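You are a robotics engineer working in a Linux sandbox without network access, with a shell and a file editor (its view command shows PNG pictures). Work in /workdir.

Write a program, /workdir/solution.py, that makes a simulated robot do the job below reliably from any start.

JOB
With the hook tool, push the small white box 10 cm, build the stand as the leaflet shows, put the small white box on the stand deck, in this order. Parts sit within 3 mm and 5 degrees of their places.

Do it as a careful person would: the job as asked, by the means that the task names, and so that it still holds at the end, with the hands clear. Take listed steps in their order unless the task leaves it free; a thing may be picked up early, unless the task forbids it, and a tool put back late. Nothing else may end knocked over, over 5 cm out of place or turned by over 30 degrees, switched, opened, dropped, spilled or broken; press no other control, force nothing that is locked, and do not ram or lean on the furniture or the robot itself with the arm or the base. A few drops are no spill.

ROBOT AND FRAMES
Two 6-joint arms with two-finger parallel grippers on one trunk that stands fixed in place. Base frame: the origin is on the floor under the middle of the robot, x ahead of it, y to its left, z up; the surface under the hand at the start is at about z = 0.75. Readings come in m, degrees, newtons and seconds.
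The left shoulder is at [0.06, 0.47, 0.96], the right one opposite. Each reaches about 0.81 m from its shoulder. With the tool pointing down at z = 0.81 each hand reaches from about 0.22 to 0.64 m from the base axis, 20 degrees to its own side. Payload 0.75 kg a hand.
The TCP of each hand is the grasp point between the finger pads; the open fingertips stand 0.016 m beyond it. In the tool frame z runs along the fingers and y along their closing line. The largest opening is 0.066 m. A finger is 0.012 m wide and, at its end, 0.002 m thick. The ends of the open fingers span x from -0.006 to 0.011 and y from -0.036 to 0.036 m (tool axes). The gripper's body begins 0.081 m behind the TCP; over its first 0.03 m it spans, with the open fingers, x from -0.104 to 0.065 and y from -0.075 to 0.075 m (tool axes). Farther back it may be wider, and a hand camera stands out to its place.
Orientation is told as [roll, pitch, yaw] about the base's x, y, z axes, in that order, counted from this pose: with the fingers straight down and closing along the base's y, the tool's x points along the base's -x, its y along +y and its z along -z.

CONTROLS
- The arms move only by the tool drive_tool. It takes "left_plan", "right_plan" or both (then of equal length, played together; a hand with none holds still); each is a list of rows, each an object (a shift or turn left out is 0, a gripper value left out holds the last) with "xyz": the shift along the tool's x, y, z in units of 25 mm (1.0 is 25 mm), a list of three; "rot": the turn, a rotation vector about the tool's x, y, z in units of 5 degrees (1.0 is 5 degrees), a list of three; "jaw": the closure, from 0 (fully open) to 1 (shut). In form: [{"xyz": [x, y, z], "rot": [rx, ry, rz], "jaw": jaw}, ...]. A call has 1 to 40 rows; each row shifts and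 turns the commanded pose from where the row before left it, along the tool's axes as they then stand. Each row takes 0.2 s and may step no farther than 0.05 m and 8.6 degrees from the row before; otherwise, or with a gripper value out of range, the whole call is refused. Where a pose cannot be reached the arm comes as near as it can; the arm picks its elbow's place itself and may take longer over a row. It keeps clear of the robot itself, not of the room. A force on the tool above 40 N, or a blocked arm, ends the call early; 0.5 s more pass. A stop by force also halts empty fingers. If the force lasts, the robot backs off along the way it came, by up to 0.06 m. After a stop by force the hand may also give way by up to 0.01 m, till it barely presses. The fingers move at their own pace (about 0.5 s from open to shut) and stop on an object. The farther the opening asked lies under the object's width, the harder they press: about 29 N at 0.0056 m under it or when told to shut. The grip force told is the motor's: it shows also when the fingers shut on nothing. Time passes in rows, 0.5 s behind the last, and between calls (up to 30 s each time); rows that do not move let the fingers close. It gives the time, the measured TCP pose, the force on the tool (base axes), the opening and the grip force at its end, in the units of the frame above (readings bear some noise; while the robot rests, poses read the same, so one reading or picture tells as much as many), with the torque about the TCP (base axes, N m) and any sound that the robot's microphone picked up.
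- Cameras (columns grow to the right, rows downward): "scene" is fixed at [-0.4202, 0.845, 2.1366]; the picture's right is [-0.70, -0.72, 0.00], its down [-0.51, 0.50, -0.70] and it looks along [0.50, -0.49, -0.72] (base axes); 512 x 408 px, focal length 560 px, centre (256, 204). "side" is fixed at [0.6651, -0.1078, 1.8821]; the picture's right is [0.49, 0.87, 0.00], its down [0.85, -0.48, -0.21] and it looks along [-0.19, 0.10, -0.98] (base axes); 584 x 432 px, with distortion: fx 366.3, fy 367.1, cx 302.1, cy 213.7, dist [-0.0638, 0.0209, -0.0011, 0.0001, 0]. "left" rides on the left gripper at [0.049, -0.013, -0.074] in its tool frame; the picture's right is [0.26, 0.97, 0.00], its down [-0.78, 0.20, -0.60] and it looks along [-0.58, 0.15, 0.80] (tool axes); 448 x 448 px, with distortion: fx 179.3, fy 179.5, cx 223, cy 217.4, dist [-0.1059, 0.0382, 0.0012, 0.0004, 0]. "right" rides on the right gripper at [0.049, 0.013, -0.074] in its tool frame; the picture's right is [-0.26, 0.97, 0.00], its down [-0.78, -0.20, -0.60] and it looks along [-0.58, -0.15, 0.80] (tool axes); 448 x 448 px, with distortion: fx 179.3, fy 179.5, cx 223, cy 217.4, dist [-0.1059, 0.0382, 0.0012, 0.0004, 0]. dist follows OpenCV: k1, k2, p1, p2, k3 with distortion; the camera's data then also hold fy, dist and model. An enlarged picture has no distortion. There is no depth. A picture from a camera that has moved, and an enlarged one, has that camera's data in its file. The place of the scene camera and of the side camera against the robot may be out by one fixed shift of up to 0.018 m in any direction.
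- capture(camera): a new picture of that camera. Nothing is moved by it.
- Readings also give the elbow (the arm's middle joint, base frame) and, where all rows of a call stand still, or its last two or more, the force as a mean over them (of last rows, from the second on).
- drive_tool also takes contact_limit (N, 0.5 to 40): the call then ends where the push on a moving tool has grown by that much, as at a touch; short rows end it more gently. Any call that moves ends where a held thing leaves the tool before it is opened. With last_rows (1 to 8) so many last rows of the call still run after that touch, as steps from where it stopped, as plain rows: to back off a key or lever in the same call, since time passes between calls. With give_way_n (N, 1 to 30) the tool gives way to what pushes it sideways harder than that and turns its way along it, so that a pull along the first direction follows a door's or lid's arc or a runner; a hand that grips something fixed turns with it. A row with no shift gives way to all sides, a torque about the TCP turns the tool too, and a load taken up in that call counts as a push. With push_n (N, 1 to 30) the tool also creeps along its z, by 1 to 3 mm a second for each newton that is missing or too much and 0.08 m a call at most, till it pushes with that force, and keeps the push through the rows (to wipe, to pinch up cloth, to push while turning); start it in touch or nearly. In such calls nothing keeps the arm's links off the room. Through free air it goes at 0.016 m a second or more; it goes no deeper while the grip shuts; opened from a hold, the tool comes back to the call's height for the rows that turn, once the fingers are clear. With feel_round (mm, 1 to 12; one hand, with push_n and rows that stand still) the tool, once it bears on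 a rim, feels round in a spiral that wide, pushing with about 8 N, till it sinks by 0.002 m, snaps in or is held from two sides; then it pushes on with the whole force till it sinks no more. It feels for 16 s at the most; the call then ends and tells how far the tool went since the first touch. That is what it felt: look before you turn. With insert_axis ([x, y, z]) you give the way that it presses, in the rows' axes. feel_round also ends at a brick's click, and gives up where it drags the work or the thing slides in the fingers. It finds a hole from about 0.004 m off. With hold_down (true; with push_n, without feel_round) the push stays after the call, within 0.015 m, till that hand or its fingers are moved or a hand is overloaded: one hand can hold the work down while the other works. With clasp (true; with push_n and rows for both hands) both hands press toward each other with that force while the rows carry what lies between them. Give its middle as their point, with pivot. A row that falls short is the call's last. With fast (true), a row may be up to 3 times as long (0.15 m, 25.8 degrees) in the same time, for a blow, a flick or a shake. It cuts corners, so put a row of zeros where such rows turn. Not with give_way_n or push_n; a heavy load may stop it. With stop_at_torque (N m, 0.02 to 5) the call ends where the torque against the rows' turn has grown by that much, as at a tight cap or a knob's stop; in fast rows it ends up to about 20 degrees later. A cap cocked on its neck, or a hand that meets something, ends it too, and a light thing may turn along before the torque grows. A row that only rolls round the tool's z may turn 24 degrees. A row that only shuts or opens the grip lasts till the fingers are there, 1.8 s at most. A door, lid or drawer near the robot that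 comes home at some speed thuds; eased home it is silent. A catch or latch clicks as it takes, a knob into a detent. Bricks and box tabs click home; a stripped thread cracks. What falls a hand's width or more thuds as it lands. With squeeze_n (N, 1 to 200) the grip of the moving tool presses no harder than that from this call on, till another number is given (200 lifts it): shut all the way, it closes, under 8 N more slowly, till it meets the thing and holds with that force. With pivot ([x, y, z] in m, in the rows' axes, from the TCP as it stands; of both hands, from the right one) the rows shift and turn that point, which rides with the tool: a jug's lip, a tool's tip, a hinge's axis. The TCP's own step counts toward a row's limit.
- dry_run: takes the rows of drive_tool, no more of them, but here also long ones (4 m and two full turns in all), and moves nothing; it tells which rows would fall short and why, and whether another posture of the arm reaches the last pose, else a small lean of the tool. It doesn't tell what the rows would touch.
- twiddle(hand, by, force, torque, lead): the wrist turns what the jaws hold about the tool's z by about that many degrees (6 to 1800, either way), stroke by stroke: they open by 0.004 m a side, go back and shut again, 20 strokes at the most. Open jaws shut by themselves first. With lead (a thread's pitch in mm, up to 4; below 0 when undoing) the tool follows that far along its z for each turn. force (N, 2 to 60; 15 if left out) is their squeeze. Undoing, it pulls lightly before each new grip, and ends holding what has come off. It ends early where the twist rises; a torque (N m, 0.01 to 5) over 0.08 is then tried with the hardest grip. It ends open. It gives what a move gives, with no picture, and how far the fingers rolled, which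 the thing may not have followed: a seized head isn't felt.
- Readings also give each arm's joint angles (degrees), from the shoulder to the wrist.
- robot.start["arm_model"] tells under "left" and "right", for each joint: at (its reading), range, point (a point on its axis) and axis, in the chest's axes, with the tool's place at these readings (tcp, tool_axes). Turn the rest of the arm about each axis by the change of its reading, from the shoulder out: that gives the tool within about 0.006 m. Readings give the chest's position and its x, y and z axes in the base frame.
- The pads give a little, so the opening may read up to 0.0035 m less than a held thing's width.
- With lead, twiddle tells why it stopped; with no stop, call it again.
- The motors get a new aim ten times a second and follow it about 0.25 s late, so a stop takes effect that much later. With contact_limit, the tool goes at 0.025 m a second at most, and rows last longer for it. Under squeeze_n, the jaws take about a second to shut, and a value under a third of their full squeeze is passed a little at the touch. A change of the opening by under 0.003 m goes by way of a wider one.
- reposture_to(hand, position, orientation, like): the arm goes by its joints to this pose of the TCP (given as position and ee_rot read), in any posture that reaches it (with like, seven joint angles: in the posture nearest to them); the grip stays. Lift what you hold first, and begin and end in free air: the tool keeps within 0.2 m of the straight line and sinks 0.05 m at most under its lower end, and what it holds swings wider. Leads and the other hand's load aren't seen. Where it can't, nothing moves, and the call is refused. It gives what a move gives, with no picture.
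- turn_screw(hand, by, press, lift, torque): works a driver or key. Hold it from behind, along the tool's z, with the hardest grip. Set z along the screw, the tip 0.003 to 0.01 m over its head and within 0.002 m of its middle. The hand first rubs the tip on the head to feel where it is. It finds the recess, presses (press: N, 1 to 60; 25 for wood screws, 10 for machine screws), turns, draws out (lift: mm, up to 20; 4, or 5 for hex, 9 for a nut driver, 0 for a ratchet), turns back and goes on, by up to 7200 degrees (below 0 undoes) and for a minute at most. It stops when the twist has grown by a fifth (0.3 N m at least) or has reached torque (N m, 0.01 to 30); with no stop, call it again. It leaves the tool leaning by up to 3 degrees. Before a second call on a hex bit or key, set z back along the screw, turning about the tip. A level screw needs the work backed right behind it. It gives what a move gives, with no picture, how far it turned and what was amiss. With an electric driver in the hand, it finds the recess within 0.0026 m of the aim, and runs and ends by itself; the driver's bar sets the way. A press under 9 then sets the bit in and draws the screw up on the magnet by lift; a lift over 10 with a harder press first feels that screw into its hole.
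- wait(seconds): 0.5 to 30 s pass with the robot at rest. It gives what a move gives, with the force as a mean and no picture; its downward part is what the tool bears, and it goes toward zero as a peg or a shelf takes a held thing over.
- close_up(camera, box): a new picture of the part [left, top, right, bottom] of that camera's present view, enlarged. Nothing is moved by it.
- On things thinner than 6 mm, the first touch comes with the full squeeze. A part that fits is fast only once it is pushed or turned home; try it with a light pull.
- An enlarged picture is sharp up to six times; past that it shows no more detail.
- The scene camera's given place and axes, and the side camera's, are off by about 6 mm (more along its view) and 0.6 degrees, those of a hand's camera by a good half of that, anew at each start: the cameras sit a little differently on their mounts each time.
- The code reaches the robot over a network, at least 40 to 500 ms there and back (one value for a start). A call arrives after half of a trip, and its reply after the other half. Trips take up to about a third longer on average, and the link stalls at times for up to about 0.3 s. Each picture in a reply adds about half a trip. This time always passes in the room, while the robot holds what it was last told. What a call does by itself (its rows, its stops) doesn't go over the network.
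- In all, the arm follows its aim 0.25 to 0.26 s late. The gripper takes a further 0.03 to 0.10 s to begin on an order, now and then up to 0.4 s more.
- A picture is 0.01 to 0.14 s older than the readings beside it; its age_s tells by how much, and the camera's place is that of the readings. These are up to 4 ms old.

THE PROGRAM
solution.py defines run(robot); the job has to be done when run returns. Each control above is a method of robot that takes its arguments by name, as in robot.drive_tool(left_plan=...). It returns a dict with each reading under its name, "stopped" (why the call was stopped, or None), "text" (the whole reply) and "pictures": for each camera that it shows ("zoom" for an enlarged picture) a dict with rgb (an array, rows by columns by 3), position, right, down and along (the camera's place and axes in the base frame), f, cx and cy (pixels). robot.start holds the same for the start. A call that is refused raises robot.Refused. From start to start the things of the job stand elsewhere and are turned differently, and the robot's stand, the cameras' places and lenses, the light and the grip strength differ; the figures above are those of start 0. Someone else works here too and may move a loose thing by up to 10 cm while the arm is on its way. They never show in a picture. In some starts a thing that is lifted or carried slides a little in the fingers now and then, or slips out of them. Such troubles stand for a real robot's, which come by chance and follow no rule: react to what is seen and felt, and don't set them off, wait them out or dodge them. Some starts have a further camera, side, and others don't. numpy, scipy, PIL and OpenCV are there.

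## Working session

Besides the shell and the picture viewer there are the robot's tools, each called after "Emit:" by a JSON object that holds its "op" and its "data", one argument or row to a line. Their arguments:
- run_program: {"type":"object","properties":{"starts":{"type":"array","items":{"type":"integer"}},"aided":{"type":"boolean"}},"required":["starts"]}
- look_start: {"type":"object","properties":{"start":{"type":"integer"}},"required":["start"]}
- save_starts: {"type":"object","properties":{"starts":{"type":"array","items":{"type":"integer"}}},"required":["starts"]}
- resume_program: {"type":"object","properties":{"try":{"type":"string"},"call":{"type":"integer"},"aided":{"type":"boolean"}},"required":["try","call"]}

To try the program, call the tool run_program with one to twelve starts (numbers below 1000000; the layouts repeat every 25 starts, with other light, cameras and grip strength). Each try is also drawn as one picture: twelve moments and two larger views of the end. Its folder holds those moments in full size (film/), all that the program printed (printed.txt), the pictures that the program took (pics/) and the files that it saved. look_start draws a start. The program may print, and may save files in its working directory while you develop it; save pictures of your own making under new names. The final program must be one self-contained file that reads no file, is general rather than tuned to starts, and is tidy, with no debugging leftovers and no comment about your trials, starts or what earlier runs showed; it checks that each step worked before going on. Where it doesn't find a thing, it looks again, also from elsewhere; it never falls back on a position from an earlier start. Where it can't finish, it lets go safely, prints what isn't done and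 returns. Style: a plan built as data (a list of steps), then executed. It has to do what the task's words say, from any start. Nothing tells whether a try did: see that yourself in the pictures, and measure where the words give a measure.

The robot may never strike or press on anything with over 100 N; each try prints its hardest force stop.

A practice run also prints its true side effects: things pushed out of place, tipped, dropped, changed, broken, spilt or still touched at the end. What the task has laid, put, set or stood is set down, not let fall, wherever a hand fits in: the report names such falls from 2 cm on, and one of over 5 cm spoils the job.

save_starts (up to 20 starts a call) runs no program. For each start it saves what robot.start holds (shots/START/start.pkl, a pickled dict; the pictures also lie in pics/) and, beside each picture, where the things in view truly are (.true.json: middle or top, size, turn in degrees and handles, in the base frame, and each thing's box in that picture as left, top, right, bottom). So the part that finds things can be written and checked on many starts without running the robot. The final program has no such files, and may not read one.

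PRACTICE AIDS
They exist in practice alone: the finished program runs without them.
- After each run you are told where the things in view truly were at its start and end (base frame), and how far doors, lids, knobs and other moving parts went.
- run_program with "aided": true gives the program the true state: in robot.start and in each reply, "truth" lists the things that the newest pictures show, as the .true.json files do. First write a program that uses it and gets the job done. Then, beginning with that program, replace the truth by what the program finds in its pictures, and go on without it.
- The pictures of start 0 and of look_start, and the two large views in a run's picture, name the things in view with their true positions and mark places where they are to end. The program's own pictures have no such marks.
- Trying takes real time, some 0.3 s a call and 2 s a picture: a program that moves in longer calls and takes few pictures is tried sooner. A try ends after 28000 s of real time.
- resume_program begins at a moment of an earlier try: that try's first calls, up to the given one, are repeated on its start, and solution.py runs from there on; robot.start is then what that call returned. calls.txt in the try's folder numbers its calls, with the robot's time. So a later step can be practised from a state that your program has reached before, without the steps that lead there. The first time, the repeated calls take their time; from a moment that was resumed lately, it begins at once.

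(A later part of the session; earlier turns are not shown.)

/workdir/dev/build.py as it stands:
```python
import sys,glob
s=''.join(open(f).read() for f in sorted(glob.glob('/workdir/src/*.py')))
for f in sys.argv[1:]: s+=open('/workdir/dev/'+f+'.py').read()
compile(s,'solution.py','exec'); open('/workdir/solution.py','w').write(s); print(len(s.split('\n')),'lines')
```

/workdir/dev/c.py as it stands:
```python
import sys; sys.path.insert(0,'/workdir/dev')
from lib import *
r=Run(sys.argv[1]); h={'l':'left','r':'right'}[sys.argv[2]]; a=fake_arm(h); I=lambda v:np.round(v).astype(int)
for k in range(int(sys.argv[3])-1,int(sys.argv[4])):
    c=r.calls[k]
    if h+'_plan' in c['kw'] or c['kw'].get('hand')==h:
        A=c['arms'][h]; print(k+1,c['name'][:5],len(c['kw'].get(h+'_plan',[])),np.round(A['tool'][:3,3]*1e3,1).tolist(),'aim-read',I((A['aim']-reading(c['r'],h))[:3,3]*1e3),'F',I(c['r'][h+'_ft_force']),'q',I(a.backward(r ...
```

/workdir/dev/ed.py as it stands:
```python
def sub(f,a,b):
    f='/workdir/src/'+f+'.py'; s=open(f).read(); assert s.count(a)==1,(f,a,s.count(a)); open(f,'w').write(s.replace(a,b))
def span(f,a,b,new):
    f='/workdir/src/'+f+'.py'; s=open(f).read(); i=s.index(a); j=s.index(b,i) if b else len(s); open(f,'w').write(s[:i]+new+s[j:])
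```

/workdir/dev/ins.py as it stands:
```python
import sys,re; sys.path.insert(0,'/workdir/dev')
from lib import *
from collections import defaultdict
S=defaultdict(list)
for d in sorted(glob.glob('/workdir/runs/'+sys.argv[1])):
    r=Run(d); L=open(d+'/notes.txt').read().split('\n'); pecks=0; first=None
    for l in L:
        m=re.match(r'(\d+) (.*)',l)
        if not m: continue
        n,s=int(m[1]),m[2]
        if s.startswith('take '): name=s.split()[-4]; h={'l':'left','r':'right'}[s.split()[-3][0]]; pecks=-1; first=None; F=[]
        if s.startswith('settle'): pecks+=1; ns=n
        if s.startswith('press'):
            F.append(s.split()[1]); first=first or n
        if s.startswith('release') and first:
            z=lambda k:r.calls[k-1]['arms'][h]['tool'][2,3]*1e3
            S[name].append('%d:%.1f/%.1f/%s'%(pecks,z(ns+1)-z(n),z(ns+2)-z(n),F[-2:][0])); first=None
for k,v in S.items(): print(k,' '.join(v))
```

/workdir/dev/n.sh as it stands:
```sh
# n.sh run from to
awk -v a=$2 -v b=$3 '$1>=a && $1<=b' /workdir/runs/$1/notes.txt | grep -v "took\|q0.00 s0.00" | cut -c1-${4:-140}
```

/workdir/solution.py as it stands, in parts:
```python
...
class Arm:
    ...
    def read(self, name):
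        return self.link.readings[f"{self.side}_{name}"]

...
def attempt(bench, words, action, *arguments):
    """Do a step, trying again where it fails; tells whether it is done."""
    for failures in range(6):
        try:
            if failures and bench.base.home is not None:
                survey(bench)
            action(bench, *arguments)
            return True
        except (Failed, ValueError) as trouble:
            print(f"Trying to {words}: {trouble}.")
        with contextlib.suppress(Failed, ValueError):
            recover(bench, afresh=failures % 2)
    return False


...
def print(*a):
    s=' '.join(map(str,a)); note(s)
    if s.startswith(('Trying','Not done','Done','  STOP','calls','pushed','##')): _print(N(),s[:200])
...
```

Emit:
{"op": "run_program", "data": {
  "starts": [116,117,118,119,120,121,122,123,124,127,128,137]
}}

```text
start 116: the program ran to its end; ended at 1366 s after 613 calls; force stops 0; side effects: none; picture: runs/026_start116/film.png
truly, at the start (base frame, m): hook tool middle [0.699, 0.343, 0.771], turned -79.0 degrees; small white box middle [0.442, 0.222, 0.784], turned 135.0 degrees; stand base middle [0.393, 0.061, 0.764], turned -16.0 degrees; stand deck middle [0.42, -0.199, 0.782], turned -85.0 degrees; stand leg middle [0.431, 0.528, 0.794], turned -99.0 degrees; stand leg middle [0.416, 0.425, 0.794], turned -99.0 degrees; stand leg middle [0.322, 0.544, 0.794], turned -99.0 degrees; stand leg middle [0.307, 0.441, 0.794], turned -99.0 degrees; red marker post middle [0.304, -0.187, 0.787], turned -85.0 degrees; green marker post middle [0.373, -0.425, 0.776], turned 82.0 degrees; blue marker post middle [0.223, -0.39, 0.77], turned 16.0 degrees; stand deck top [0.416, -0.2, 0.774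], turned -85.0 degrees; deck tray middle [0.384, -0.24, 0.758], turned -85.0 degrees; leg tray middle [0.369, 0.484, 0.76], turned -99.0 degrees; box stand leaflet middle [0.707, -0.22, 0.883], turned -90.0 degrees
truly, at the end (base frame, m): hook tool middle [0.701, 0.343, 0.771], turned -78.0 degrees; small white box middle [0.329, 0.014, 0.875], turned 165.0 degrees; stand base middle [0.328, 0.011, 0.764], turned -15.0 degrees; stand deck middle [0.328, 0.011, 0.849], turned 165.0 degrees; stand leg middle [0.268, -0.012, 0.802], turned 141.0 degrees; stand leg middle [0.388, 0.035, 0.802], turned 171.0 degrees; stand leg middle [0.287, 0.061, 0.802], turned 82.0 degrees; stand leg middle [0.368, -0.038, 0.802], turned 96.0 degrees; red marker post middle [0.387, -0.056, 0.874], turned 20.0 degrees; green marker post middle [0.244, -0.018, 0.868], turned -143.0 degrees; blue marker post middle [0.27, 0.079, 0.862], turned -29.0 degrees; stand deck top [0.329, 0.015, 0.841], turned 165.0 degrees; leg tray middle [0.369, 0.484, 0.76], turned -99.0 degrees; table scale tare button middle [0.444, 0.67, 0.769], slid to -0.0 (shut 0.0, open 0.002); deck tray middle [0.384, -0.24, 0.758], turned -85.0 degrees; table scale middle [0.53, 0.725, 0.759], turned -90.0 degrees
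truly, parts that move: table scale tare button slides from 0 (shut) to 2 (open) mm: -0 at the start, -0 to -0 on the way, -0 at the end; test lamp switch turns from -7 (shut) to 7 (open) degrees: 7 at the start, 7 to 7 on the way, 7 at the end; tracker power switch turns from -7 (shut) to 7 (open) degrees: -7 at the start, -7 to -7 on the way, -7 at the end
196 pushed 106.0
613 Done.
613 calls 613 pics 147 clock 1365.8 cpu 271

start 117: the program ran to its end; ended at 1160 s after 608 calls; force stops 0; side effects: none; picture: runs/026_start117/film.png
truly, at the start (base frame, m): hook tool middle [0.701, 0.354, 0.771], turned -90.0 degrees; small white box middle [0.732, 0.417, 0.784], turned -88.0 degrees; stand base middle [0.494, 0.192, 0.764], turned 97.0 degrees; stand deck middle [0.524, -0.242, 0.78], turned -4.0 degrees; stand leg middle [0.489, 0.528, 0.794], turned -87.0 degrees; stand leg middle [0.494, 0.424, 0.794], turned -87.0 degrees; stand leg middle [0.379, 0.523, 0.794], turned -87.0 degrees; stand leg middle [0.384, 0.419, 0.794], turned -87.0 degrees; red marker post middle [0.333, -0.247, 0.787], turned -73.0 degrees; green marker post middle [0.403, -0.325, 0.78], turned -55.0 degrees; blue marker post middle [0.38, -0.276, 0.774], turned 55.0 degrees; stand deck top [0.523, -0.247, 0.772], turned -4.0 degrees; deck tray middle [0.422, -0.282, 0.758], turned -73.0 degrees; leg tray middle [0.436, 0.474, 0.76], turned -87.0 degrees; table scale tare button middle [0.494, 0.67, 0.769], slid to -0.0 (shut 0.0, open 0.002); box stand leaflet middle [0.745, -0.195, 0.883], turned -93.0 degrees
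truly, at the end (base frame, m): hook tool middle [0.702, 0.356, 0.771], turned -89.0 degrees; small white box middle [0.35, 0.011, 0.875], turned -87.0 degrees; stand base middle [0.345, 0.012, 0.764], turned 93.0 degrees; stand deck middle [0.345, 0.011, 0.849], turned 93.0 degrees; stand leg middle [0.304, 0.061, 0.802], turned -159.0 degrees; stand leg middle [0.386, -0.038, 0.802], turned 156.0 degrees; stand leg middle [0.38, 0.066, 0.802], turned 125.0 degrees; stand leg middle [0.31, -0.042, 0.802], turned 109.0 degrees; red marker post middle [0.299, -0.065, 0.874], turned 95.0 degrees; green marker post middle [0.291, 0.083, 0.868], turned -127.0 degrees; blue marker post middle [0.391, 0.088, 0.862], turned -17.0 degrees; stand deck top [0.349, 0.011, 0.841], turned 93.0 degrees; leg tray middle [0.435, 0.474, 0.76], turned -87.0 degrees; deck tray middle [0.422, -0.282, 0.758], turned -73.0 degrees; table scale tare button middle [0.494, 0.67, 0.769], slid to -0.0 (shut 0.0, open 0.002)
truly, parts that move: table scale tare button slides from 0 (shut) to 2 (open) mm: -0 at the start, -0 to -0 on the way, -0 at the end; test lamp switch turns from -7 (shut) to 7 (open) degrees: 7 at the start, 7 to 7 on the way, 7 at the end
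174 pushed 108.9
608 Done.
608 calls 608 pics 146 clock 1160.4 cpu 233

start 118: the program ran to its end; ended at 1479 s after 753 calls; force stops 0; side effects: none; picture: runs/026_start118/film.png
truly, at the start (base frame, m): hook tool middle [0.671, 0.284, 0.771], turned -84.0 degrees; small white box middle [0.684, 0.392, 0.784], turned -126.0 degrees; stand base middle [0.407, 0.044, 0.764], turned 120.0 degrees; stand deck middle [0.462, -0.328, 0.782], turned 107.0 degrees; stand leg middle [0.424, 0.48, 0.794], turned -97.0 degrees; stand leg middle [0.411, 0.377, 0.794], turned -97.0 degrees; stand leg middle [0.315, 0.494, 0.794], turned -97.0 degrees; stand leg middle [0.301, 0.391, 0.794], turned -97.0 degrees; red marker post middle [0.296, -0.283, 0.787], turned -90.0 degrees; green marker post middle [0.384, -0.15, 0.776], turned -149.0 degrees; blue marker post middle [0.301, -0.424, 0.774], turned -112.0 degrees; stand deck top [0.465, -0.327, 0.774], turned 107.0 degrees; leg tray middle [0.363, 0.435, 0.76], turned -97.0 degrees; deck tray middle [0.372, -0.343, 0.758], turned -90.0 degrees; box stand leaflet middle [0.709, -0.233, 0.883], turned -91.0 degrees
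truly, at the end (base frame, m): hook tool middle [0.671, 0.284, 0.771], turned -84.0 degrees; small white box middle [0.33, 0.009, 0.875], turned -36.0 degrees; stand base middle [0.327, 0.007, 0.764], turned 144.0 degrees; stand deck middle [0.328, 0.007, 0.849], turned 143.0 degrees; stand leg middle [0.308, 0.068, 0.802], turned 150.0 degrees; stand leg middle [0.263, 0.007, 0.802], turned 149.0 degrees; stand leg middle [0.347, -0.054, 0.802], turned 76.0 degrees; stand leg middle [0.392, 0.007, 0.802], turned -28.0 degrees; red marker post middle [0.357, -0.078, 0.874], turned 69.0 degrees; green marker post middle [0.238, 0.01, 0.868], turned -141.0 degrees; blue marker post middle [0.298, 0.091, 0.862], turned 61.0 degrees; stand deck top [0.33, 0.01, 0.841], turned 143.0 degrees; leg tray middle [0.363, 0.435, 0.76], turned -97.0 degrees; deck tray middle [0.372, -0.343, 0.758], turned -90.0 degrees; table scale tare button middle [0.444, 0.62, 0.769], slid to -0.0 (shut 0.0, open 0.002); table scale middle [0.53, 0.675, 0.759], turned -90.0 degrees
truly, parts that move: table scale tare button slides from 0 (shut) to 2 (open) mm: -0 at the start, -0 to -0 on the way, -0 at the end; test lamp switch turns from -7 (shut) to 7 (open) degrees: 7 at the start, 7 to 7 on the way, 7 at the end
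182 pushed 104.2
753 Done.
753 calls 753 pics 176 clock 1479.4 cpu 319

start 119: the program ran to its end; ended at 1241 s after 645 calls; force stops 0; side effects: none; picture: runs/026_start119/film.png
truly, at the start (base frame, m): hook tool middle [0.708, 0.252, 0.771], turned -82.0 degrees; small white box middle [0.712, 0.293, 0.784], turned -78.0 degrees; stand base middle [0.434, 0.046, 0.764], turned 100.0 degrees; stand deck middle [0.437, -0.413, 0.782], turned 59.0 degrees; stand leg middle [0.44, 0.461, 0.794], turned -87.0 degrees; stand leg middle [0.444, 0.357, 0.794], turned -87.0 degrees; stand leg middle [0.329, 0.456, 0.794], turned -87.0 degrees; stand leg middle [0.334, 0.352, 0.794], turned -87.0 degrees; red marker post middle [0.296, -0.293, 0.787], turned -96.0 degrees; green marker post middle [0.299, -0.132, 0.776], turned -179.0 degrees; blue marker post middle [0.336, -0.18, 0.77], turned 123.0 degrees; stand deck top [0.44, -0.414, 0.773], turned 59.0 degrees; deck tray middle [0.364, -0.361, 0.758], turned -96.0 degrees; leg tray middle [0.387, 0.406, 0.76], turned -87.0 degrees; box stand leaflet middle [0.732, -0.241, 0.883], turned -89.0 degrees
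truly, at the end (base frame, m): hook tool middle [0.708, 0.252, 0.771], turned -82.0 degrees; small white box middle [0.35, -0.015, 0.875], turned -115.0 degrees; stand base middle [0.345, -0.015, 0.764], turned 65.0 degrees; stand deck middle [0.345, -0.015, 0.849], turned 65.0 degrees; stand leg middle [0.333, 0.048, 0.802], turned 173.0 degrees; stand leg middle [0.402, 0.017, 0.802], turned 142.0 degrees; stand leg middle [0.289, -0.046, 0.802], turned 128.0 degrees; stand leg middle [0.358, -0.078, 0.802], turned 128.0 degrees; red marker post middle [0.268, -0.061, 0.874], turned -150.0 degrees; green marker post middle [0.33, 0.073, 0.868], turned 142.0 degrees; blue marker post middle [0.421, 0.031, 0.862], turned 22.0 degrees; stand deck top [0.348, -0.017, 0.841], turned 65.0 degrees; leg tray middle [0.387, 0.406, 0.76], turned -87.0 degrees; deck tray middle [0.364, -0.361, 0.758], turned -96.0 degrees; table scale tare button middle [0.444, 0.62, 0.769], slid to -0.0 (shut 0.0, open 0.002); table scale middle [0.53, 0.675, 0.759], turned -90.0 degrees
truly, parts that move: table scale tare button slides from 0 (shut) to 2 (open) mm: -0 at the start, -0 to -0 on the way, -0 at the end; test lamp switch turns from -7 (shut) to 7 (open) degrees: 7 at the start, 7 to 7 on the way, 7 at the end
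171 pushed 106.0
645 Done.
645 calls 645 pics 158 clock 1240.6 cpu 227

start 120: the program ran to its end; ended at 1453 s after 668 calls; force stops 0; side effects: none; picture: runs/026_start120/film.png
truly, at the start (base frame, m): hook tool middle [0.751, 0.241, 0.771], turned -83.0 degrees; small white box middle [0.745, 0.339, 0.784], turned -74.0 degrees; stand base middle [0.506, 0.026, 0.764], turned -5.0 degrees; stand deck middle [0.475, -0.464, 0.779], turned 94.0 degrees; stand leg middle [0.479, 0.405, 0.794], turned -97.0 degrees; stand leg middle [0.467, 0.301, 0.794], turned -97.0 degrees; stand leg middle [0.37, 0.417, 0.794], turned -97.0 degrees; stand leg middle [0.358, 0.314, 0.794], turned -97.0 degrees; red marker post middle [0.339, -0.308, 0.787], turned -88.0 degrees; green marker post middle [0.361, -0.207, 0.776], turned -30.0 degrees; blue marker post middle [0.27, -0.517, 0.77], turned 106.0 degrees; stand deck top [0.479, -0.463, 0.771], turned 94.0 degrees; leg tray middle [0.419, 0.359, 0.76], turned -97.0 degrees; deck tray middle [0.417, -0.364, 0.758], turned -88.0 degrees
truly, at the end (base frame, m): hook tool middle [0.748, 0.243, 0.771], turned -83.0 degrees; small white box middle [0.336, -0.003, 0.875], turned -65.0 degrees; stand base middle [0.338, -0.006, 0.764], turned 24.0 degrees; stand deck middle [0.338, -0.006, 0.849], turned -155.0 degrees; stand leg middle [0.401, -0.019, 0.802], turned 152.0 degrees; stand leg middle [0.275, 0.007, 0.802], turned -147.0 degrees; stand leg middle [0.37, 0.05, 0.802], turned 138.0 degrees; stand leg middle [0.306, -0.062, 0.802], turned 107.0 degrees; red marker post middle [0.426, -0.021, 0.874], turned 179.0 degrees; green marker post middle [0.291, -0.082, 0.868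], turned -65.0 degrees; blue marker post middle [0.25, 0.009, 0.862], turned 55.0 degrees; stand deck top [0.336, -0.002, 0.841], turned -155.0 degrees; leg tray middle [0.419, 0.359, 0.76], turned -97.0 degrees; deck tray middle [0.417, -0.364, 0.758], turned -88.0 degrees; table scale tare button middle [0.494, 0.57, 0.769], slid to -0.0 (shut 0.0, open 0.002); table scale middle [0.58, 0.625, 0.759], turned -90.0 degrees
truly, parts that move: table scale tare button slides from 0 (shut) to 2 (open) mm: -0 at the start, -0 to -0 on the way, -0 at the end; test lamp switch turns from -7 (shut) to 7 (open) degrees: 7 at the start, 7 to 7 on the way, 7 at the end
180 pushed 108.1
668 Done.
668 calls 668 pics 159 clock 1452.9 cpu 258

start 121: the program ran to its end; ended at 1259 s after 670 calls; force stops 0; side effects: none; picture: runs/026_start121/film.png
truly, at the start (base frame, m): hook tool middle [0.692, 0.278, 0.771], turned -78.0 degrees; small white box middle [0.715, 0.405, 0.784], turned -85.0 degrees; stand base middle [0.407, 0.092, 0.764], turned 96.0 degrees; stand deck middle [0.54, -0.175, 0.773], turned -82.0 degrees; stand leg middle [0.428, 0.441, 0.794], turned -92.0 degrees; stand leg middle [0.425, 0.338, 0.794], turned -92.0 degrees; stand leg middle [0.318, 0.444, 0.794], turned -92.0 degrees; stand leg middle [0.315, 0.34, 0.794], turned -92.0 degrees; red marker post middle [0.295, -0.284, 0.787], turned -90.0 degrees; green marker post middle [0.354, -0.155, 0.776], turned -45.0 degrees; blue marker post middle [0.354, -0.304, 0.774], turned 30.0 degrees; stand deck top [0.536, -0.176, 0.765], turned -82.0 degrees; leg tray middle [0.371, 0.391, 0.76], turned -92.0 degrees; table scale tare button middle [0.444, 0.62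, 0.769], slid to -0.0 (shut 0.0, open 0.002); deck tray middle [0.37, -0.344, 0.758], turned -90.0 degrees
truly, at the end (base frame, m): hook tool middle [0.691, 0.279, 0.771], turned -78.0 degrees; small white box middle [0.342, 0.012, 0.875], turned 8.0 degrees; stand base middle [0.345, 0.013, 0.764], turned 97.0 degrees; stand deck middle [0.346, 0.014, 0.849], turned -83.0 degrees; stand leg middle [0.301, 0.06, 0.802], turned 159.0 degrees; stand leg middle [0.314, -0.043, 0.802], turned 104.0 degrees; stand leg middle [0.376, 0.07, 0.802], turned 113.0 degrees; stand leg middle [0.39, -0.033, 0.802], turned 141.0 degrees; red marker post middle [0.386, 0.094, 0.874], turned 53.0 degrees; green marker post middle [0.405, -0.053, 0.868], turned -158.0 degrees; blue marker post middle [0.306, -0.066, 0.862], turned -64.0 degrees; stand deck top [0.342, 0.014, 0.841], turned -83.0 degrees; leg tray middle [0.371, 0.391, 0.76], turned -92.0 degrees; deck tray middle [0.367, -0.345, 0.758], turned -89.0 degrees; table scale tare button middle [0.444, 0.62, 0.769], slid to -0.0 (shut 0.0, open 0.002); table scale middle [0.53, 0.675, 0.759], turned -90.0 degrees
truly, parts that move: table scale tare button slides from 0 (shut) to 2 (open) mm: -0 at the start, -0 to -0 on the way, -0 at the end; test lamp switch turns from -7 (shut) to 7 (open) degrees: 7 at the start, 7 to 7 on the way, 7 at the end
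173 pushed 105.9
441 Trying to put the deck on the legs: the right hand doesn't get to its place.
670 Done.
670 calls 670 pics 156 clock 1258.8 cpu 221

start 122: the program ran to its end; ended at 1404 s after 668 calls; force stops 0; side effects: none; picture: runs/026_start122/film.png
truly, at the start (base frame, m): hook tool middle [0.669, 0.286, 0.771], turned -90.0 degrees; small white box middle [0.724, 0.303, 0.784], turned -114.0 degrees; stand base middle [0.419, 0.03, 0.764], turned -11.0 degrees; stand deck middle [0.514, -0.224, 0.773], turned -65.0 degrees; stand leg middle [0.43, 0.431, 0.794], turned -104.0 degrees; stand leg middle [0.405, 0.33, 0.794], turned -104.0 degrees; stand leg middle [0.324, 0.457, 0.794], turned -104.0 degrees; stand leg middle [0.298, 0.356, 0.794], turned -104.0 degrees; red marker post middle [0.288, -0.334, 0.787], turned -76.0 degrees; green marker post middle [0.34, -0.429, 0.78], turned 18.0 degrees; blue marker post middle [0.317, -0.187, 0.77], turned -83.0 degrees; stand deck top [0.509, -0.226, 0.766], turned -65.0 degrees; leg tray middle [0.364, 0.393, 0.76], turned -104.0 degrees; deck tray middle [0.376, -0.374, 0.758], turned -76.0 degrees
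truly, at the end (base frame, m): hook tool middle [0.671, 0.286, 0.771], turned -90.0 degrees; small white box middle [0.341, 0.007, 0.875], turned 165.0 degrees; stand base middle [0.338, 0.005, 0.764], turned -14.0 degrees; stand deck middle [0.338, 0.005, 0.849], turned 166.0 degrees; stand leg middle [0.397, 0.029, 0.802], turned -164.0 degrees; stand leg middle [0.297, 0.055, 0.802], turned 177.0 degrees; stand leg middle [0.278, -0.019, 0.802], turned -14.0 degrees; stand leg middle [0.379, -0.045, 0.802], turned 120.0 degrees; red marker post middle [0.398, -0.062, 0.874], turned 178.0 degrees; green marker post middle [0.254, -0.025, 0.868], turned -149.0 degrees; blue marker post middle [0.279, 0.071, 0.862], turned 82.0 degrees; stand deck top [0.339, 0.009, 0.841], turned 166.0 degrees; leg tray middle [0.364, 0.393, 0.76], turned -104.0 degrees; deck tray middle [0.376, -0.374, 0.758], turned -76.0 degrees; table scale tare button middle [0.444, 0.62, 0.769], slid to -0.0 (shut 0.0, open 0.002); table scale middle [0.53, 0.675, 0.759], turned -90.0 degrees
truly, parts that move: table scale tare button slides from 0 (shut) to 2 (open) mm: -0 at the start, -0 to -0 on the way, -0 at the end; test lamp switch turns from -7 (shut) to 7 (open) degrees: 7 at the start, 7 to 7 on the way, 7 at the end
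198 pushed 104.1
668 Done.
668 calls 668 pics 159 clock 1403.5 cpu 252

start 123: the program ran to its end; ended at 1389 s after 639 calls; force stops 0; side effects: none; picture: runs/026_start123/film.png
truly, at the start (base frame, m): hook tool middle [0.682, 0.154, 0.771], turned -81.0 degrees; small white box middle [0.682, 0.265, 0.784], turned -86.0 degrees; stand base middle [0.392, 0.083, 0.764], turned 158.0 degrees; stand deck middle [0.498, -0.246, 0.766], turned 176.0 degrees; stand leg middle [0.414, 0.389, 0.794], turned -92.0 degrees; stand leg middle [0.41, 0.285, 0.794], turned -92.0 degrees; stand leg middle [0.303, 0.392, 0.794], turned -92.0 degrees; stand leg middle [0.3, 0.289, 0.794], turned -92.0 degrees; red marker post middle [0.286, -0.398, 0.787], turned -82.0 degrees; green marker post middle [0.33, -0.308, 0.776], turned -3.0 degrees; blue marker post middle [0.291, -0.264, 0.77], turned -10.0 degrees; stand deck top [0.499, -0.242, 0.758], turned 176.0 degrees; leg tray middle [0.357, 0.339, 0.76], turned -92.0 degrees; table scale tare button middle [0.444, 0.52, 0.769], slid to -0.0 (shut 0.0, open 0.002)
truly, at the end (base frame, m): hook tool middle [0.681, 0.153, 0.771], turned -81.0 degrees; small white box middle [0.337, 0.029, 0.875], turned 173.0 degrees; stand base middle [0.336, 0.027, 0.764], turned 174.0 degrees; stand deck middle [0.336, 0.026, 0.849], turned 174.0 degrees; stand leg middle [0.384, -0.017, 0.802], turned 112.0 degrees; stand leg middle [0.391, 0.059, 0.802], turned -174.0 degrees; stand leg middle [0.288, 0.07, 0.802], turned 112.0 degrees; stand leg middle [0.28, -0.006, 0.802], turned 143.0 degrees; red marker post middle [0.404, -0.031, 0.874], turned -131.0 degrees; green marker post middle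 [0.257, -0.016, 0.868], turned 175.0 degrees; blue marker post middle [0.267, 0.084, 0.862], turned -45.0 degrees; stand deck top [0.336, 0.03, 0.841], turned 174.0 degrees; deck tray middle [0.369, -0.448, 0.758], turned -82.0 degrees; table scale tare button middle [0.444, 0.52, 0.769], slid to -0.0 (shut 0.0, open 0.002); leg tray middle [0.357, 0.339, 0.76], turned -92.0 degrees; table scale middle [0.53, 0.575, 0.759], turned -90.0 degrees
truly, parts that move: table scale tare button slides from 0 (shut) to 2 (open) mm: -0 at the start, -0 to -0 on the way, -0 at the end
188 pushed 107.1
639 Done.
639 calls 639 pics 155 clock 1388.4 cpu 273

start 124: the program ran to its end; ended at 1246 s after 664 calls; force stops 0; side effects: none; picture: runs/026_start124/film.png
truly, at the start (base frame, m): hook tool middle [0.653, 0.161, 0.771], turned -89.0 degrees; small white box middle [0.717, 0.246, 0.784], turned -71.0 degrees; stand base middle [0.394, -0.002, 0.764], turned 63.0 degrees; stand deck middle [0.516, -0.407, 0.776], turned 119.0 degrees; stand leg middle [0.441, 0.381, 0.794], turned -95.0 degrees; stand leg middle [0.433, 0.277, 0.794], turned -95.0 degrees; stand leg middle [0.332, 0.39, 0.794], turned -95.0 degrees; stand leg middle [0.323, 0.286, 0.794], turned -95.0 degrees; red marker post middle [0.288, -0.372, 0.787], turned -91.0 degrees; green marker post middle [0.358, -0.254, 0.776], turned 156.0 degrees; blue marker post middle [0.282, -0.261, 0.77], turned -80.0 degrees; stand deck top [0.519, -0.405, 0.767], turned 119.0 degrees; leg tray middle [0.382, 0.333, 0.76], turned -95.0 degrees
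truly, at the end (base frame, m): hook tool middle [0.653, 0.162, 0.771], turned -89.0 degrees; small white box middle [0.331, -0.017, 0.875], turned -133.0 degrees; stand base middle [0.332, -0.021, 0.764], turned 47.0 degrees; stand deck middle [0.332, -0.021, 0.849], turned -134.0 degrees; stand leg middle [0.268, -0.033, 0.802], turned 162.0 degrees; stand leg middle [0.34, 0.043, 0.802], turned -138.0 degrees; stand leg middle [0.395, -0.009, 0.802], turned 114.0 degrees; stand leg middle [0.324, -0.085, 0.802], turned -3.0 degrees; red marker post middle [0.419, -0.002, 0.874], turned 31.0 degrees; green marker post middle [0.317, -0.109, 0.868], turned -113.0 degrees; blue marker post middle [0.245, -0.04, 0.862], turned 176.0 degrees; stand deck top [0.329, -0.018, 0.841], turned -134.0 degrees; deck tray middle [0.362, -0.434, 0.758], turned -91.0 degrees; table scale tare button middle [0.444, 0.52, 0.769], slid to -0.0 (shut 0.0, open 0.002); leg tray middle [0.382, 0.333, 0.76], turned -95.0 degrees; table scale middle [0.53, 0.575, 0.759], turned -90.0 degrees
truly, parts that move: table scale tare button slides from 0 (shut) to 2 (open) mm: -0 at the start, -0 to -0 on the way, -0 at the end
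163 pushed 108.8
664 Done.
664 calls 664 pics 151 clock 1246.3 cpu 234

start 127: the program ran to its end; ended at 1434 s after 710 calls; force stops 1, the hardest at 40 N; side effects: none; picture: runs/026_start127/film.png
truly, at the start (base frame, m): hook tool middle [0.683, 0.312, 0.771], turned -84.0 degrees; small white box middle [0.705, 0.267, 0.784], turned -101.0 degrees; stand base middle [0.446, -0.104, 0.764], turned -56.0 degrees; stand deck middle [0.463, -0.345, 0.782], turned -30.0 degrees; stand leg middle [0.408, 0.468, 0.794], turned -83.0 degrees; stand leg middle [0.419, 0.365, 0.794], turned -83.0 degrees; stand leg middle [0.298, 0.456, 0.794], turned -83.0 degrees; stand leg middle [0.31, 0.352, 0.794], turned -83.0 degrees; red marker post middle [0.285, -0.286, 0.787], turned -84.0 degrees; green marker post middle [0.313, -0.092, 0.776], turned 10.0 degrees; blue marker post middle [0.29, -0.346, 0.774], turned -6.0 degrees; stand deck top [0.46, -0.349, 0.774], turned -30.0 degrees; leg tray middle [0.359, 0.41, 0.76], turned -83.0 degrees; deck tray middle [0.365, -0.339, 0.758], turned -84.0 degrees; table scale tare button middle [0.444, 0.62, 0.769], slid to -0.0 (shut 0.0, open 0.002)
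truly, at the end (base frame, m): hook tool middle [0.683, 0.313, 0.771], turned -83.0 degrees; small white box middle [0.327, -0.004, 0.875], turned 21.0 degrees; stand base middle [0.323, -0.002, 0.764], turned -71.0 degrees; stand deck middle [0.323, -0.002, 0.849], turned 108.0 degrees; stand leg middle [0.304, -0.063, 0.802], turned 86.0 degrees; stand leg middle [0.343, 0.059, 0.802], turned 179.0 degrees; stand leg middle [0.271, 0.035, 0.802], turned 74.0 degrees; stand leg middle [0.376, -0.039, 0.802], turned 0.0 degrees; red marker post middle [0.299, -0.088, 0.874], turned 83.0 degrees; green marker post middle [0.253, 0.053, 0.868], turned -26.0 degrees; blue marker post middle [0.348, 0.084, 0.862], turned 134.0 degrees; stand deck top [0.327, -0.001, 0.841], turned 108.0 degrees; leg tray middle [0.359, 0.41, 0.76], turned -83.0 degrees; deck tray middle [0.365, -0.339, 0.758], turned -84.0 degrees; table scale tare button middle [0.444, 0.62, 0.769], slid to -0.0 (shut 0.0, open 0.002); table scale middle [0.53, 0.675, 0.759], turned -90.0 degrees
truly, parts that move: table scale tare button slides from 0 (shut) to 2 (open) mm: -0 at the start, -0 to -0 on the way, -0 at the end; test lamp switch turns from -7 (shut) to 7 (open) degrees: 7 at the start, 7 to 7 on the way, 7 at the end
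29   STOP 29 stopped in row 5 (right hand): the force on the tool passed its limit at 40 N (the readings are from after the stop); the commanded pose is now the measured one
172 pushed 109.5
710 Done.
710 calls 710 pics 157 clock 1434.4 cpu 266

start 128: the program ran to its end; ended at 1623 s after 688 calls; force stops 0; side effects: none; picture: runs/026_start128/film.png
truly, at the start (base frame, m): hook tool middle [0.828, 0.224, 0.771], turned -80.0 degrees; small white box middle [0.554, 0.174, 0.784], turned 46.0 degrees; stand base middle [0.497, -0.034, 0.764], turned 61.0 degrees; stand deck middle [0.577, -0.356, 0.78], turned 129.0 degrees; stand leg middle [0.53, 0.477, 0.794], turned -79.0 degrees; stand leg middle [0.549, 0.375, 0.794], turned -79.0 degrees; stand leg middle [0.422, 0.457, 0.794], turned -79.0 degrees; stand leg middle [0.441, 0.354, 0.794], turned -79.0 degrees; red marker post middle [0.381, -0.267, 0.787], turned -86.0 degrees; green marker post middle [0.414, -0.172, 0.776], turned 179.0 degrees; blue marker post middle [0.451, -0.489, 0.77], turned -102.0 degrees; stand deck top [0.579, -0.353, 0.771], turned 129.0 degrees; deck tray middle [0.461, -0.322, 0.758], turned -86.0 degrees
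truly, at the end (base frame, m): hook tool middle [0.789, 0.224, 0.771], turned -80.0 degrees; small white box middle [0.392, -0.011, 0.875], turned 112.0 degrees; stand base middle [0.391, -0.015, 0.764], turned 23.0 degrees; stand deck middle [0.391, -0.015, 0.849], turned -158.0 degrees; stand leg middle [0.357, -0.07, 0.802], turned -178.0 degrees; stand leg middle [0.328, 0.0, 0.802], turned -118.0 degrees; stand leg middle [0.453, -0.03, 0.802], turned 106.0 degrees; stand leg middle [0.424, 0.04, 0.802], turned 121.0 degrees; red marker post middle [0.479, -0.033, 0.874], turned 176.0 degrees; green marker post middle [0.342, -0.089, 0.868], turned -175.0 degrees; blue marker post middle [0.304, 0.003, 0.862], turned 159.0 degrees; stand deck top [0.39, -0.011, 0.841], turned -158.0 degrees; leg tray middle [0.485, 0.416, 0.76], turned -79.0 degrees; deck tray middle [0.461, -0.322, 0.758], turned -86.0 degrees; table scale tare button middle [0.544, 0.62, 0.769], slid to -0.0 (shut 0.0, open 0.002)
truly, parts that move: table scale tare button slides from 0 (shut) to 2 (open) mm: -0 at the start, -0 to -0 on the way, -0 at the end; test lamp switch turns from -7 (shut) to 7 (open) degrees: 7 at the start, 7 to 7 on the way, 7 at the end
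239 pushed 104.1
688 Done.
688 calls 688 pics 164 clock 1623.0 cpu 277

start 137: the program ran to its end; ended at 1393 s after 720 calls; force stops 0; side effects: none; picture: runs/026_start137/film.png
truly, at the start (base frame, m): hook tool middle [0.718, 0.279, 0.771], turned -85.0 degrees; small white box middle [0.691, 0.42, 0.784], turned -83.0 degrees; stand base middle [0.42, -0.045, 0.764], turned 124.0 degrees; stand deck middle [0.428, -0.239, 0.78], turned -167.0 degrees; stand leg middle [0.445, 0.458, 0.794], turned -100.0 degrees; stand leg middle [0.427, 0.356, 0.794], turned -100.0 degrees; stand leg middle [0.337, 0.478, 0.794], turned -100.0 degrees; stand leg middle [0.318, 0.376, 0.794], turned -100.0 degrees; red marker post middle [0.29, -0.27, 0.787], turned -90.0 degrees; green marker post middle [0.303, -0.36, 0.78], turned -100.0 degrees; blue marker post middle [0.277, -0.197, 0.758], turned 140.0 degrees; stand deck top [0.427, -0.236, 0.771], turned -167.0 degrees; leg tray middle [0.382, 0.417, 0.76], turned -100.0 degrees; deck tray middle [0.365, -0.33, 0.758], turned -90.0 degrees; box stand leaflet middle [0.702, -0.257, 0.883], turned -103.0 degrees; table scale tare button middle [0.444, 0.62, 0.769], slid to -0.0 (shut 0.0, open 0.002)
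truly, at the end (base frame, m): hook tool middle [0.718, 0.279, 0.771], turned -84.0 degrees; small white box middle [0.341, -0.005, 0.875], turned -148.0 degrees; stand base middle [0.337, -0.008, 0.764], turned 122.0 degrees; stand deck middle [0.336, -0.008, 0.849], turned 122.0 degrees; stand leg middle [0.397, -0.032, 0.802], turned 87.0 degrees; stand leg middle [0.333, -0.073, 0.802], turned 97.0 degrees; stand leg middle [0.277, 0.015, 0.802], turned 98.0 degrees; stand leg middle [0.341, 0.056, 0.802], turned 111.0 degrees; red marker post middle [0.334, -0.097, 0.874], turned -12.0 degrees; green marker post middle [0.255, 0.028, 0.868], turned 21.0 degrees; blue marker post middle [0.339, 0.081, 0.862], turned -132.0 degrees; stand deck top [0.34, -0.006, 0.841], turned 122.0 degrees; leg tray middle [0.382, 0.417, 0.76], turned -100.0 degrees; deck tray middle [0.365, -0.33, 0.758], turned -90.0 degrees; table scale tare button middle [0.444, 0.62, 0.769], slid to -0.0 (shut 0.0, open 0.002); table scale middle [0.53, 0.675, 0.759], turned -90.0 degrees
truly, parts that move: table scale tare button slides from 0 (shut) to 2 (open) mm: -0 at the start, -0 to -0 on the way, -0 at the end; test lamp switch turns from -7 (shut) to 7 (open) degrees: 7 at the start, 7 to 7 on the way, 7 at the end
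169 pushed 109.4
173 Trying to lay the hook down: the left arm can't reach that far.
427   STOP 427 stopped in row 11 (right hand): the held thing left the tool; the commanded pose is now the measured one
428 Trying to put the deck on the legs: the right arm was stopped (stopped in row 11 (right hand): the held thing left the tool; the commanded pose is now the measured one).
720 Done.
720 calls 720 pics 160 clock 1392.5 cpu 267
```

```bash
cd /workdir; cp -r src bak/src_026; bash dev/n.sh 026_start121 405 470 130; python dev/c.py 026_start121 r 428 442; echo; python dev/c.py 026_start127 r 26 32; echo; bash dev/n.sh 026_start137 160 190 130; bash dev/n.sh 026_start137 410 460 130
```

```text
407 p101 sight l base q0.68 s0.55 ok at [342.6 13.0 750.5] [0.2 0.1 97.1] d[-0.2 -0.3 0.2] 
410 p102 hold r deck q0.90 w9.5 [0.1 0.0 -0.1 -0.1 0.3 0.1] 
420 settle 5 nudges, miss [-0.6 -0.8 -0.2 0.3 -0.3 -0.0]
428 p104 sight l base q0.63 s0.61 ok at [342.7 13.2 750.7] [0.2 0.2 97.1] d[0.1 0.2 0.2] 
431 p105 hold r deck q0.88 w9.5 [-0.0 -0.0 0.1 0.1 -0.4 -0.1] 
441 settle 5 nudges, miss [1.7 1.9 1.8 -0.4 0.0 0.5]
441 Trying to put the deck on the legs: the right hand doesn't get to its place.
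445 p106 hold r deck q0.88 w9.5 [-0.0 -0.1 0.2 -0.0 0.1 0.0] 
449 p108 sight l base q0.88 s0.63 ok at [342.7 13.4 750.2] [0.3 0.2 97.2] d[0.1 0.1 -0.4] 
459 p110 sight l base q0.62 s0.60 ok at [342.7 13.4 750.4] [0.2 0.1 97.1] d[-0.0 0.0 0.2] 
462 p111 hold r deck q0.86 w9.5 [0.0 0.1 -0.3 0.0 -0.0 -0.0] 
432 repos 0 [398.9, 18.1, 880.6] aim-read [1 3 7] F [-2 -4  3] q [ 48  41  67  27  55 -64] w9.5
434 repos 0 [398.6, 17.8, 879.1] aim-read [ 3  3 12] F [-15 -15  -2] q [ 48  41  67  27  55 -63] w9.5
436 repos 0 [399.6, 18.3, 881.3] aim-read [ 4  4 18] F [-14 -13  -4] q [ 48  41  67  27  55 -63] w9.5
438 repos 0 [400.0, 18.6, 882.1] aim-read [ 3  4 15] F [-10 -10  -2] q [ 48  41  67  27  55 -63] w9.5
440 repos 0 [401.8, 19.7, 881.9] aim-read [0 2 7] F [4 4 4] q [ 48  41  67  27  55 -64] w9.5
442 drive 11 [401.0, 18.1, 904.9] aim-read [ 3  4 38] F [  1   1 -10] q [ 48  40  65  26  58 -62] w9.5

26 drive 27 [411.4, -39.2, 923.0] aim-read [1 1 9] F [ -8 -16  -2] q [ 61  55  33 -26 103 103] w66.1
27 repos 0 [411.4, -39.1, 923.0] aim-read [1 1 9] F [ -6 -10   0] q [ 61  55  32 -26 103 103] w66.1
29 drive 12 [419.8, -47.5, 920.9] aim-read [ 86 -89  47] F [-16 -28  -6] q [ 58  54  33 -22 103 100] w66.1
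30 repos 0 [419.5, -47.6, 917.0] aim-read [0 0 4] F [0 1 4] q [ 58  55  33 -22 103 100] w66.1
31 drive 11 [502.9, -140.9, 934.4] aim-read [ 2  0 29] F [24 16  2] q [31 47 42 17 96 78] w66.1
32 repos 0 [502.9, -140.9, 934.8] aim-read [ 2  0 28] F [-6 -3 -8] q [31 47 42 17 96 78] w66.1

161 settle 1 nudges, miss [-1.2 -1.0 -2.1 0.2 -0.3 -0.4]
163 p47 sight l box q0.83 s0.32 ok at [602.9 410.5 749.3] [0.4 0.3 6.7] d[0.7 0.5 0.9] 
169 p48 sight l box q0.77 s0.79 ok at [583.9 408.7 749.4] [0.5 0.2 6.3] d[-2.3 0.2 0.0] 
169 pushed 109.4
169 == lay the hook down (412 s)
173 p49 hold l hook q0.79 w39.1 [0.0 0.6 4.4 4.4 8.8 0.2] 
173 Trying to lay the hook down: the left arm can't reach that far.
177 p50 hold l hook q0.77 w39.1 [0.6 0.1 -0.6 1.9 -1.0 -1.0] 
184 settle 3 nudges, miss [-1.5 -0.4 -0.7 0.0 -0.2 -0.3]
185 release hook at [689.0 465.6 776.5] [-0.2 0.1 -107.9] w39.1
413 p96 sight r deck q0.81 s1.00 ok at [429.8 -239.7 762.9] [2.7 -0.8 -166.4] d[-0.3 -0.2 0.0] 
413 take deck r22 leeway 36
417 p97 sight r deck q0.78 s0.74 ok at [430.0 -239.6 763.2] [2.4 -0.8 -166.2] d[0.2 0.2 0.3] 
425 settle 3 nudges, miss [0.8 -0.1 0.1 -0.0 0.2 0.2]
427   STOP 427 stopped in row 11 (right hand): the held thing left the tool; the commanded pose is now the measured one
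428 Trying to put the deck on the legs: the right arm was stopped (stopped in row 11 (right hand): the held thing left the tool; t
428 release deck at [428.7 -241.0 791.7] [2.5 -1.2 -166.3] w0.0
434 p98 seek deck at [428.9 -240.2]: 1
437 p99 sight r deck q0.82 s1.00 ok at [427.7 -241.3 763.3] [2.5 -0.6 -165.7] d[0.0 -0.1 0.7] 
438 p100 sight r deck q0.83 s1.00 ok at [427.6 -241.5 763.2] [2.5 -0.6 -165.7] d[-0.1 -0.2 -0.1] 
438 take deck r22 leeway 35
442 p101 sight r deck q0.80 s0.74 ok at [427.9 -241.4 763.4] [2.4 -0.8 -165.6] d[0.3 0.1 0.1] 
448 settle 2 nudges, miss [-0.2 -0.0 0.2 0.0 -0.1 -0.0]
451 p102 hold r deck q0.73 w9.4 [0.1 0.3 0.3 -0.1 0.1 -0.2] 
454 p103 hold r deck q0.71 w9.4 [-0.2 -0.1 0.3 -0.0 0.1 -0.2] 
458 p105 sight l base q0.84 s0.60 ok at [338.5 -7.7 749.6] [-0.2 -0.2 122.8] d[-0.2 0.1 -0.0] 
```

```bash
cd /workdir && python dev/ins.py '02[46]*' | tail -30 | cut -c1-200; bash dev/n.sh 026_start122 150 200 130; bash dev/n.sh 026_start118 160 184 130
```

```text
leg 1:9.0/1.2/4 1:8.3/0.9/4 1:7.5/1.0/4 1:8.1/0.9/4 1:7.8/1.0/4 1:7.7/1.2/4 1:8.2/0.8/4 1:6.8/0.0/2 1:6.2/0.7/4 1:7.8/0.7/4 1:8.5/1.1/4 1:7.3/1.1/4 1:10.1/0.1/2 1:7.5/1.1/4 1:8.9/1.0/4 1:8.6/1.0/4 2:5
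deck 2:0.2/0.0/2 5:0.2/0.0/2 1:0.7/0.3/2 1:1.8/0.2/2 2:1.1/0.3/2 1:1.0/0.9/2 1:1.0/0.0/2 1:0.4/0.1/2 1:0.8/0.2/2 1:0.9/0.0/2 1:0.3/0.2/2 1:0.4/0.2/2 1:1.8/0.0/2 1:1.6/0.4/2 6:1.1/0.5/2 1:1.7/0.7/2 1:0
post 1:0.5/0.0/2 1:4.2/1.1/2 1:4.7/0.6/2 1:6.2/0.1/2 1:4.5/0.2/2 1:6.0/0.9/2 1:5.3/0.4/2 1:3.6/0.8/2 1:6.0/0.3/2 2:6.3/1.4/2 1:6.9/2.6/2 1:6.2/1.4/2 1:5.4/1.4/2 1:4.1/0.1/2 1:6.7/0.7/2 1:2.2/0.1/2 1:5
152 p46 sight l hook q0.97 s0.42 ok at [593.5 489.4 774.4] [-1.4 0.7 -91.3] d[1.0 0.5 -2.4] 
158 settle 2 nudges, miss [-0.1 0.3 -1.1 0.1 0.0 -0.1]
161 p47 hold l hook q0.82 w39.2 [1.5 -0.2 -0.6 -0.1 1.2 -0.3] 
164 p48 hold l hook q0.80 w39.2 [1.5 -0.4 -1.6 -1.0 1.0 -0.6] 
165 p49 sight l box q0.66 s0.49 ok at [727.1 297.1 747.5] [-0.2 -0.1 -24.1] d[-0.7 0.0 -0.2] 
171 settle 2 nudges, miss [-0.8 -1.5 -2.8 0.3 -0.3 0.4]
176 p53 sight l box q0.06 s0.06 NO at [652.6 237.1 747.4] [-0.2 0.0 6.0] d[-0.8 -6.6 0.0] 
177 p54 sight l box q0.06 s0.05 NO at [652.1 236.1 747.4] [-0.1 -0.1 -54.4] d[-1.3 -7.6 0.0] 
178 p55 sight l box q0.06 s0.05 NO at [653.1 238.0 747.4] [-0.2 0.1 20.9] d[-0.3 -5.7 0.0] 
184 p56 sight l box q0.45 s0.46 NO at [637.5 229.8 747.4] [-0.2 -0.1 -26.4] d[-2.9 -4.5 0.1] 
187 p57 sight r box q0.17 s1.00 NO at [644.2 239.7 747.3] [-0.1 0.1 -28.7] d[3.8 5.4 -0.1] 
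190 p58 sight r box q0.29 s1.00 NO at [644.8 226.6 747.3] [-0.2 0.0 -23.0] d[4.4 -7.8 -0.0] 
195 p59 seek box at [640.5 234.5]: 1
198 p60 sight r box q0.79 s1.00 ok at [638.1 242.9 750.0] [-0.4 0.1 -54.1] d[-1.0 0.1 -0.3] 
198 pushed 104.1
198 == lay the hook down (530 s)
161 p47 hold l hook q0.82 w39.3 [1.2 -1.0 -1.3 -0.5 1.0 0.2] 
164 p48 hold l hook q0.81 w39.3 [0.9 -0.3 -0.9 -0.8 0.5 -0.6] 
165 p49 sight l box q0.96 s0.33 ok at [689.1 390.3 745.1] [-0.4 0.3 -36.5] d[0.7 -0.6 -0.4] 
169 settle 1 nudges, miss [-0.0 -0.9 -2.0 0.3 -0.1 0.1]
182 p56 sight l box q0.93 s0.22 ok at [629.6 304.8 745.0] [-0.4 0.3 -35.7] d[4.1 0.5 -0.1] 
182 pushed 104.2
182 == lay the hook down (467 s)
```

```bash
cd /workdir && cat > /tmp/e.py <<'E'
from ed import *
sub('90_run','''"""Do a step, trying again where it fails; tells whether it is done."""''','''"""Do a step, trying again whatever goes wrong; tells whether it is done."""''')
sub('90_run','except (Failed, ValueError) as trouble:','except Exception as trouble:')
sub('90_run','contextlib.suppress(Failed, ValueError)','contextlib.suppress(Exception)')
E
cd dev; PYTHONPATH=. python /tmp/e.py; cd ..; awk 'length>120 {print FILENAME": "$0}' src/*.py; python dev/build.py; python - <<'E'
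import ast,re,collections
s=open('/workdir/solution.py').read(); t=ast.parse(s)
words=collections.Counter(re.findall(r'\w+',re.sub(r'""".*?"""','',s,flags=re.S)))
names=set()
for n in ast.walk(t):
    if isinstance(n,(ast.FunctionDef,ast.ClassDef)): names.add(n.name)
    if isinstance(n,ast.Name) and isinstance(n.ctx,ast.Store): names.add(n.id)
    if isinstance(n,ast.Attribute) and isinstance(n.ctx,ast.Store): names.add(n.attr)
print([n for n in names if words[n]<2])
for f in ast.walk(t):
    if isinstance(f,ast.FunctionDef):
        st={n.id for n in ast.walk(f) if isinstance(n,ast.Name) and isinstance(n.ctx,ast.Store)}|{a.arg for a in f.args.args}
        ld={n.id for n in ast.walk(f) if isinstance(n,ast.Name) and isinstance(n.ctx,ast.Load)}
        if st-ld-{'_','self'}: print(f.name,st-ld-{'_','self'})
E
```

```text
src/45_seek.py:         if len(kept) < count and all(length(place(frame, balls) - place(other, balls)).max() > 4 * step for other in kept):
src/50_arm.py:         """Lead the joints along a path. Friction alone can trip the force stop of an outstretched arm; it then goes on."""
src/55_things.py:     """Steep grips suit a rod that stands. Flat ones, with the fingertips and also at other heights, suit one that lies."""
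src/55_things.py:     steep = [pinch(height * Z, attitude(0, tilt * DEG), 0.036, width, abs(tilt - 24) / 100) for tilt in (25, 10, -10, 40)]
src/60_bench.py:         """The gaps from an arm and its load to each body, to the table and to other gear, at each set of joint angles."""
src/60_bench.py:         if not self.face(arm, np.vstack([ring, (ring + spot) / 2]), 0.3 + thing.radius / 2, thing.slant, self.things, used):
src/60_bench.py:         for (middle, reach), (stance, fold) in itertools.product(self.ledges(thing, spot) + [(spot, span)], thing.stances):
src/60_bench.py:             poses += [thing.unspun(found.pose) for found in fits[:1] if found.quality > (0.42 if thing.colour else 0.55)]
src/65_calibrate.py:         fits = [refit(BASE, guess, LOOSE, picture, guess) for guess in guesses(BASE, base.stances, picture, middle, 0.14, 3)]
src/70_handle.py:     shifts = np.array([way * heading(homeward + skew * DEG) for way in (0.02, 0.035, 0.05) for skew in range(-60, 61, 20)])
src/70_handle.py:     """Put a part on at one of its homes on a support, where it sinks by a depth; press it with forces till it clicks."""
src/80_job.py:         grips = max(box_ease(bench, shifted(track[-1], 0.012 * heading(bearing(outward))), AWAY), min(-3, 3 - 10 * length(outward)))
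src/90_run.py:     """After a failure, bring the hands clear of the things; to start afresh, they also park and set down their loads."""
2047 lines
['wrap', 'run']
outline {'eye'}
stops {'rays'}
```

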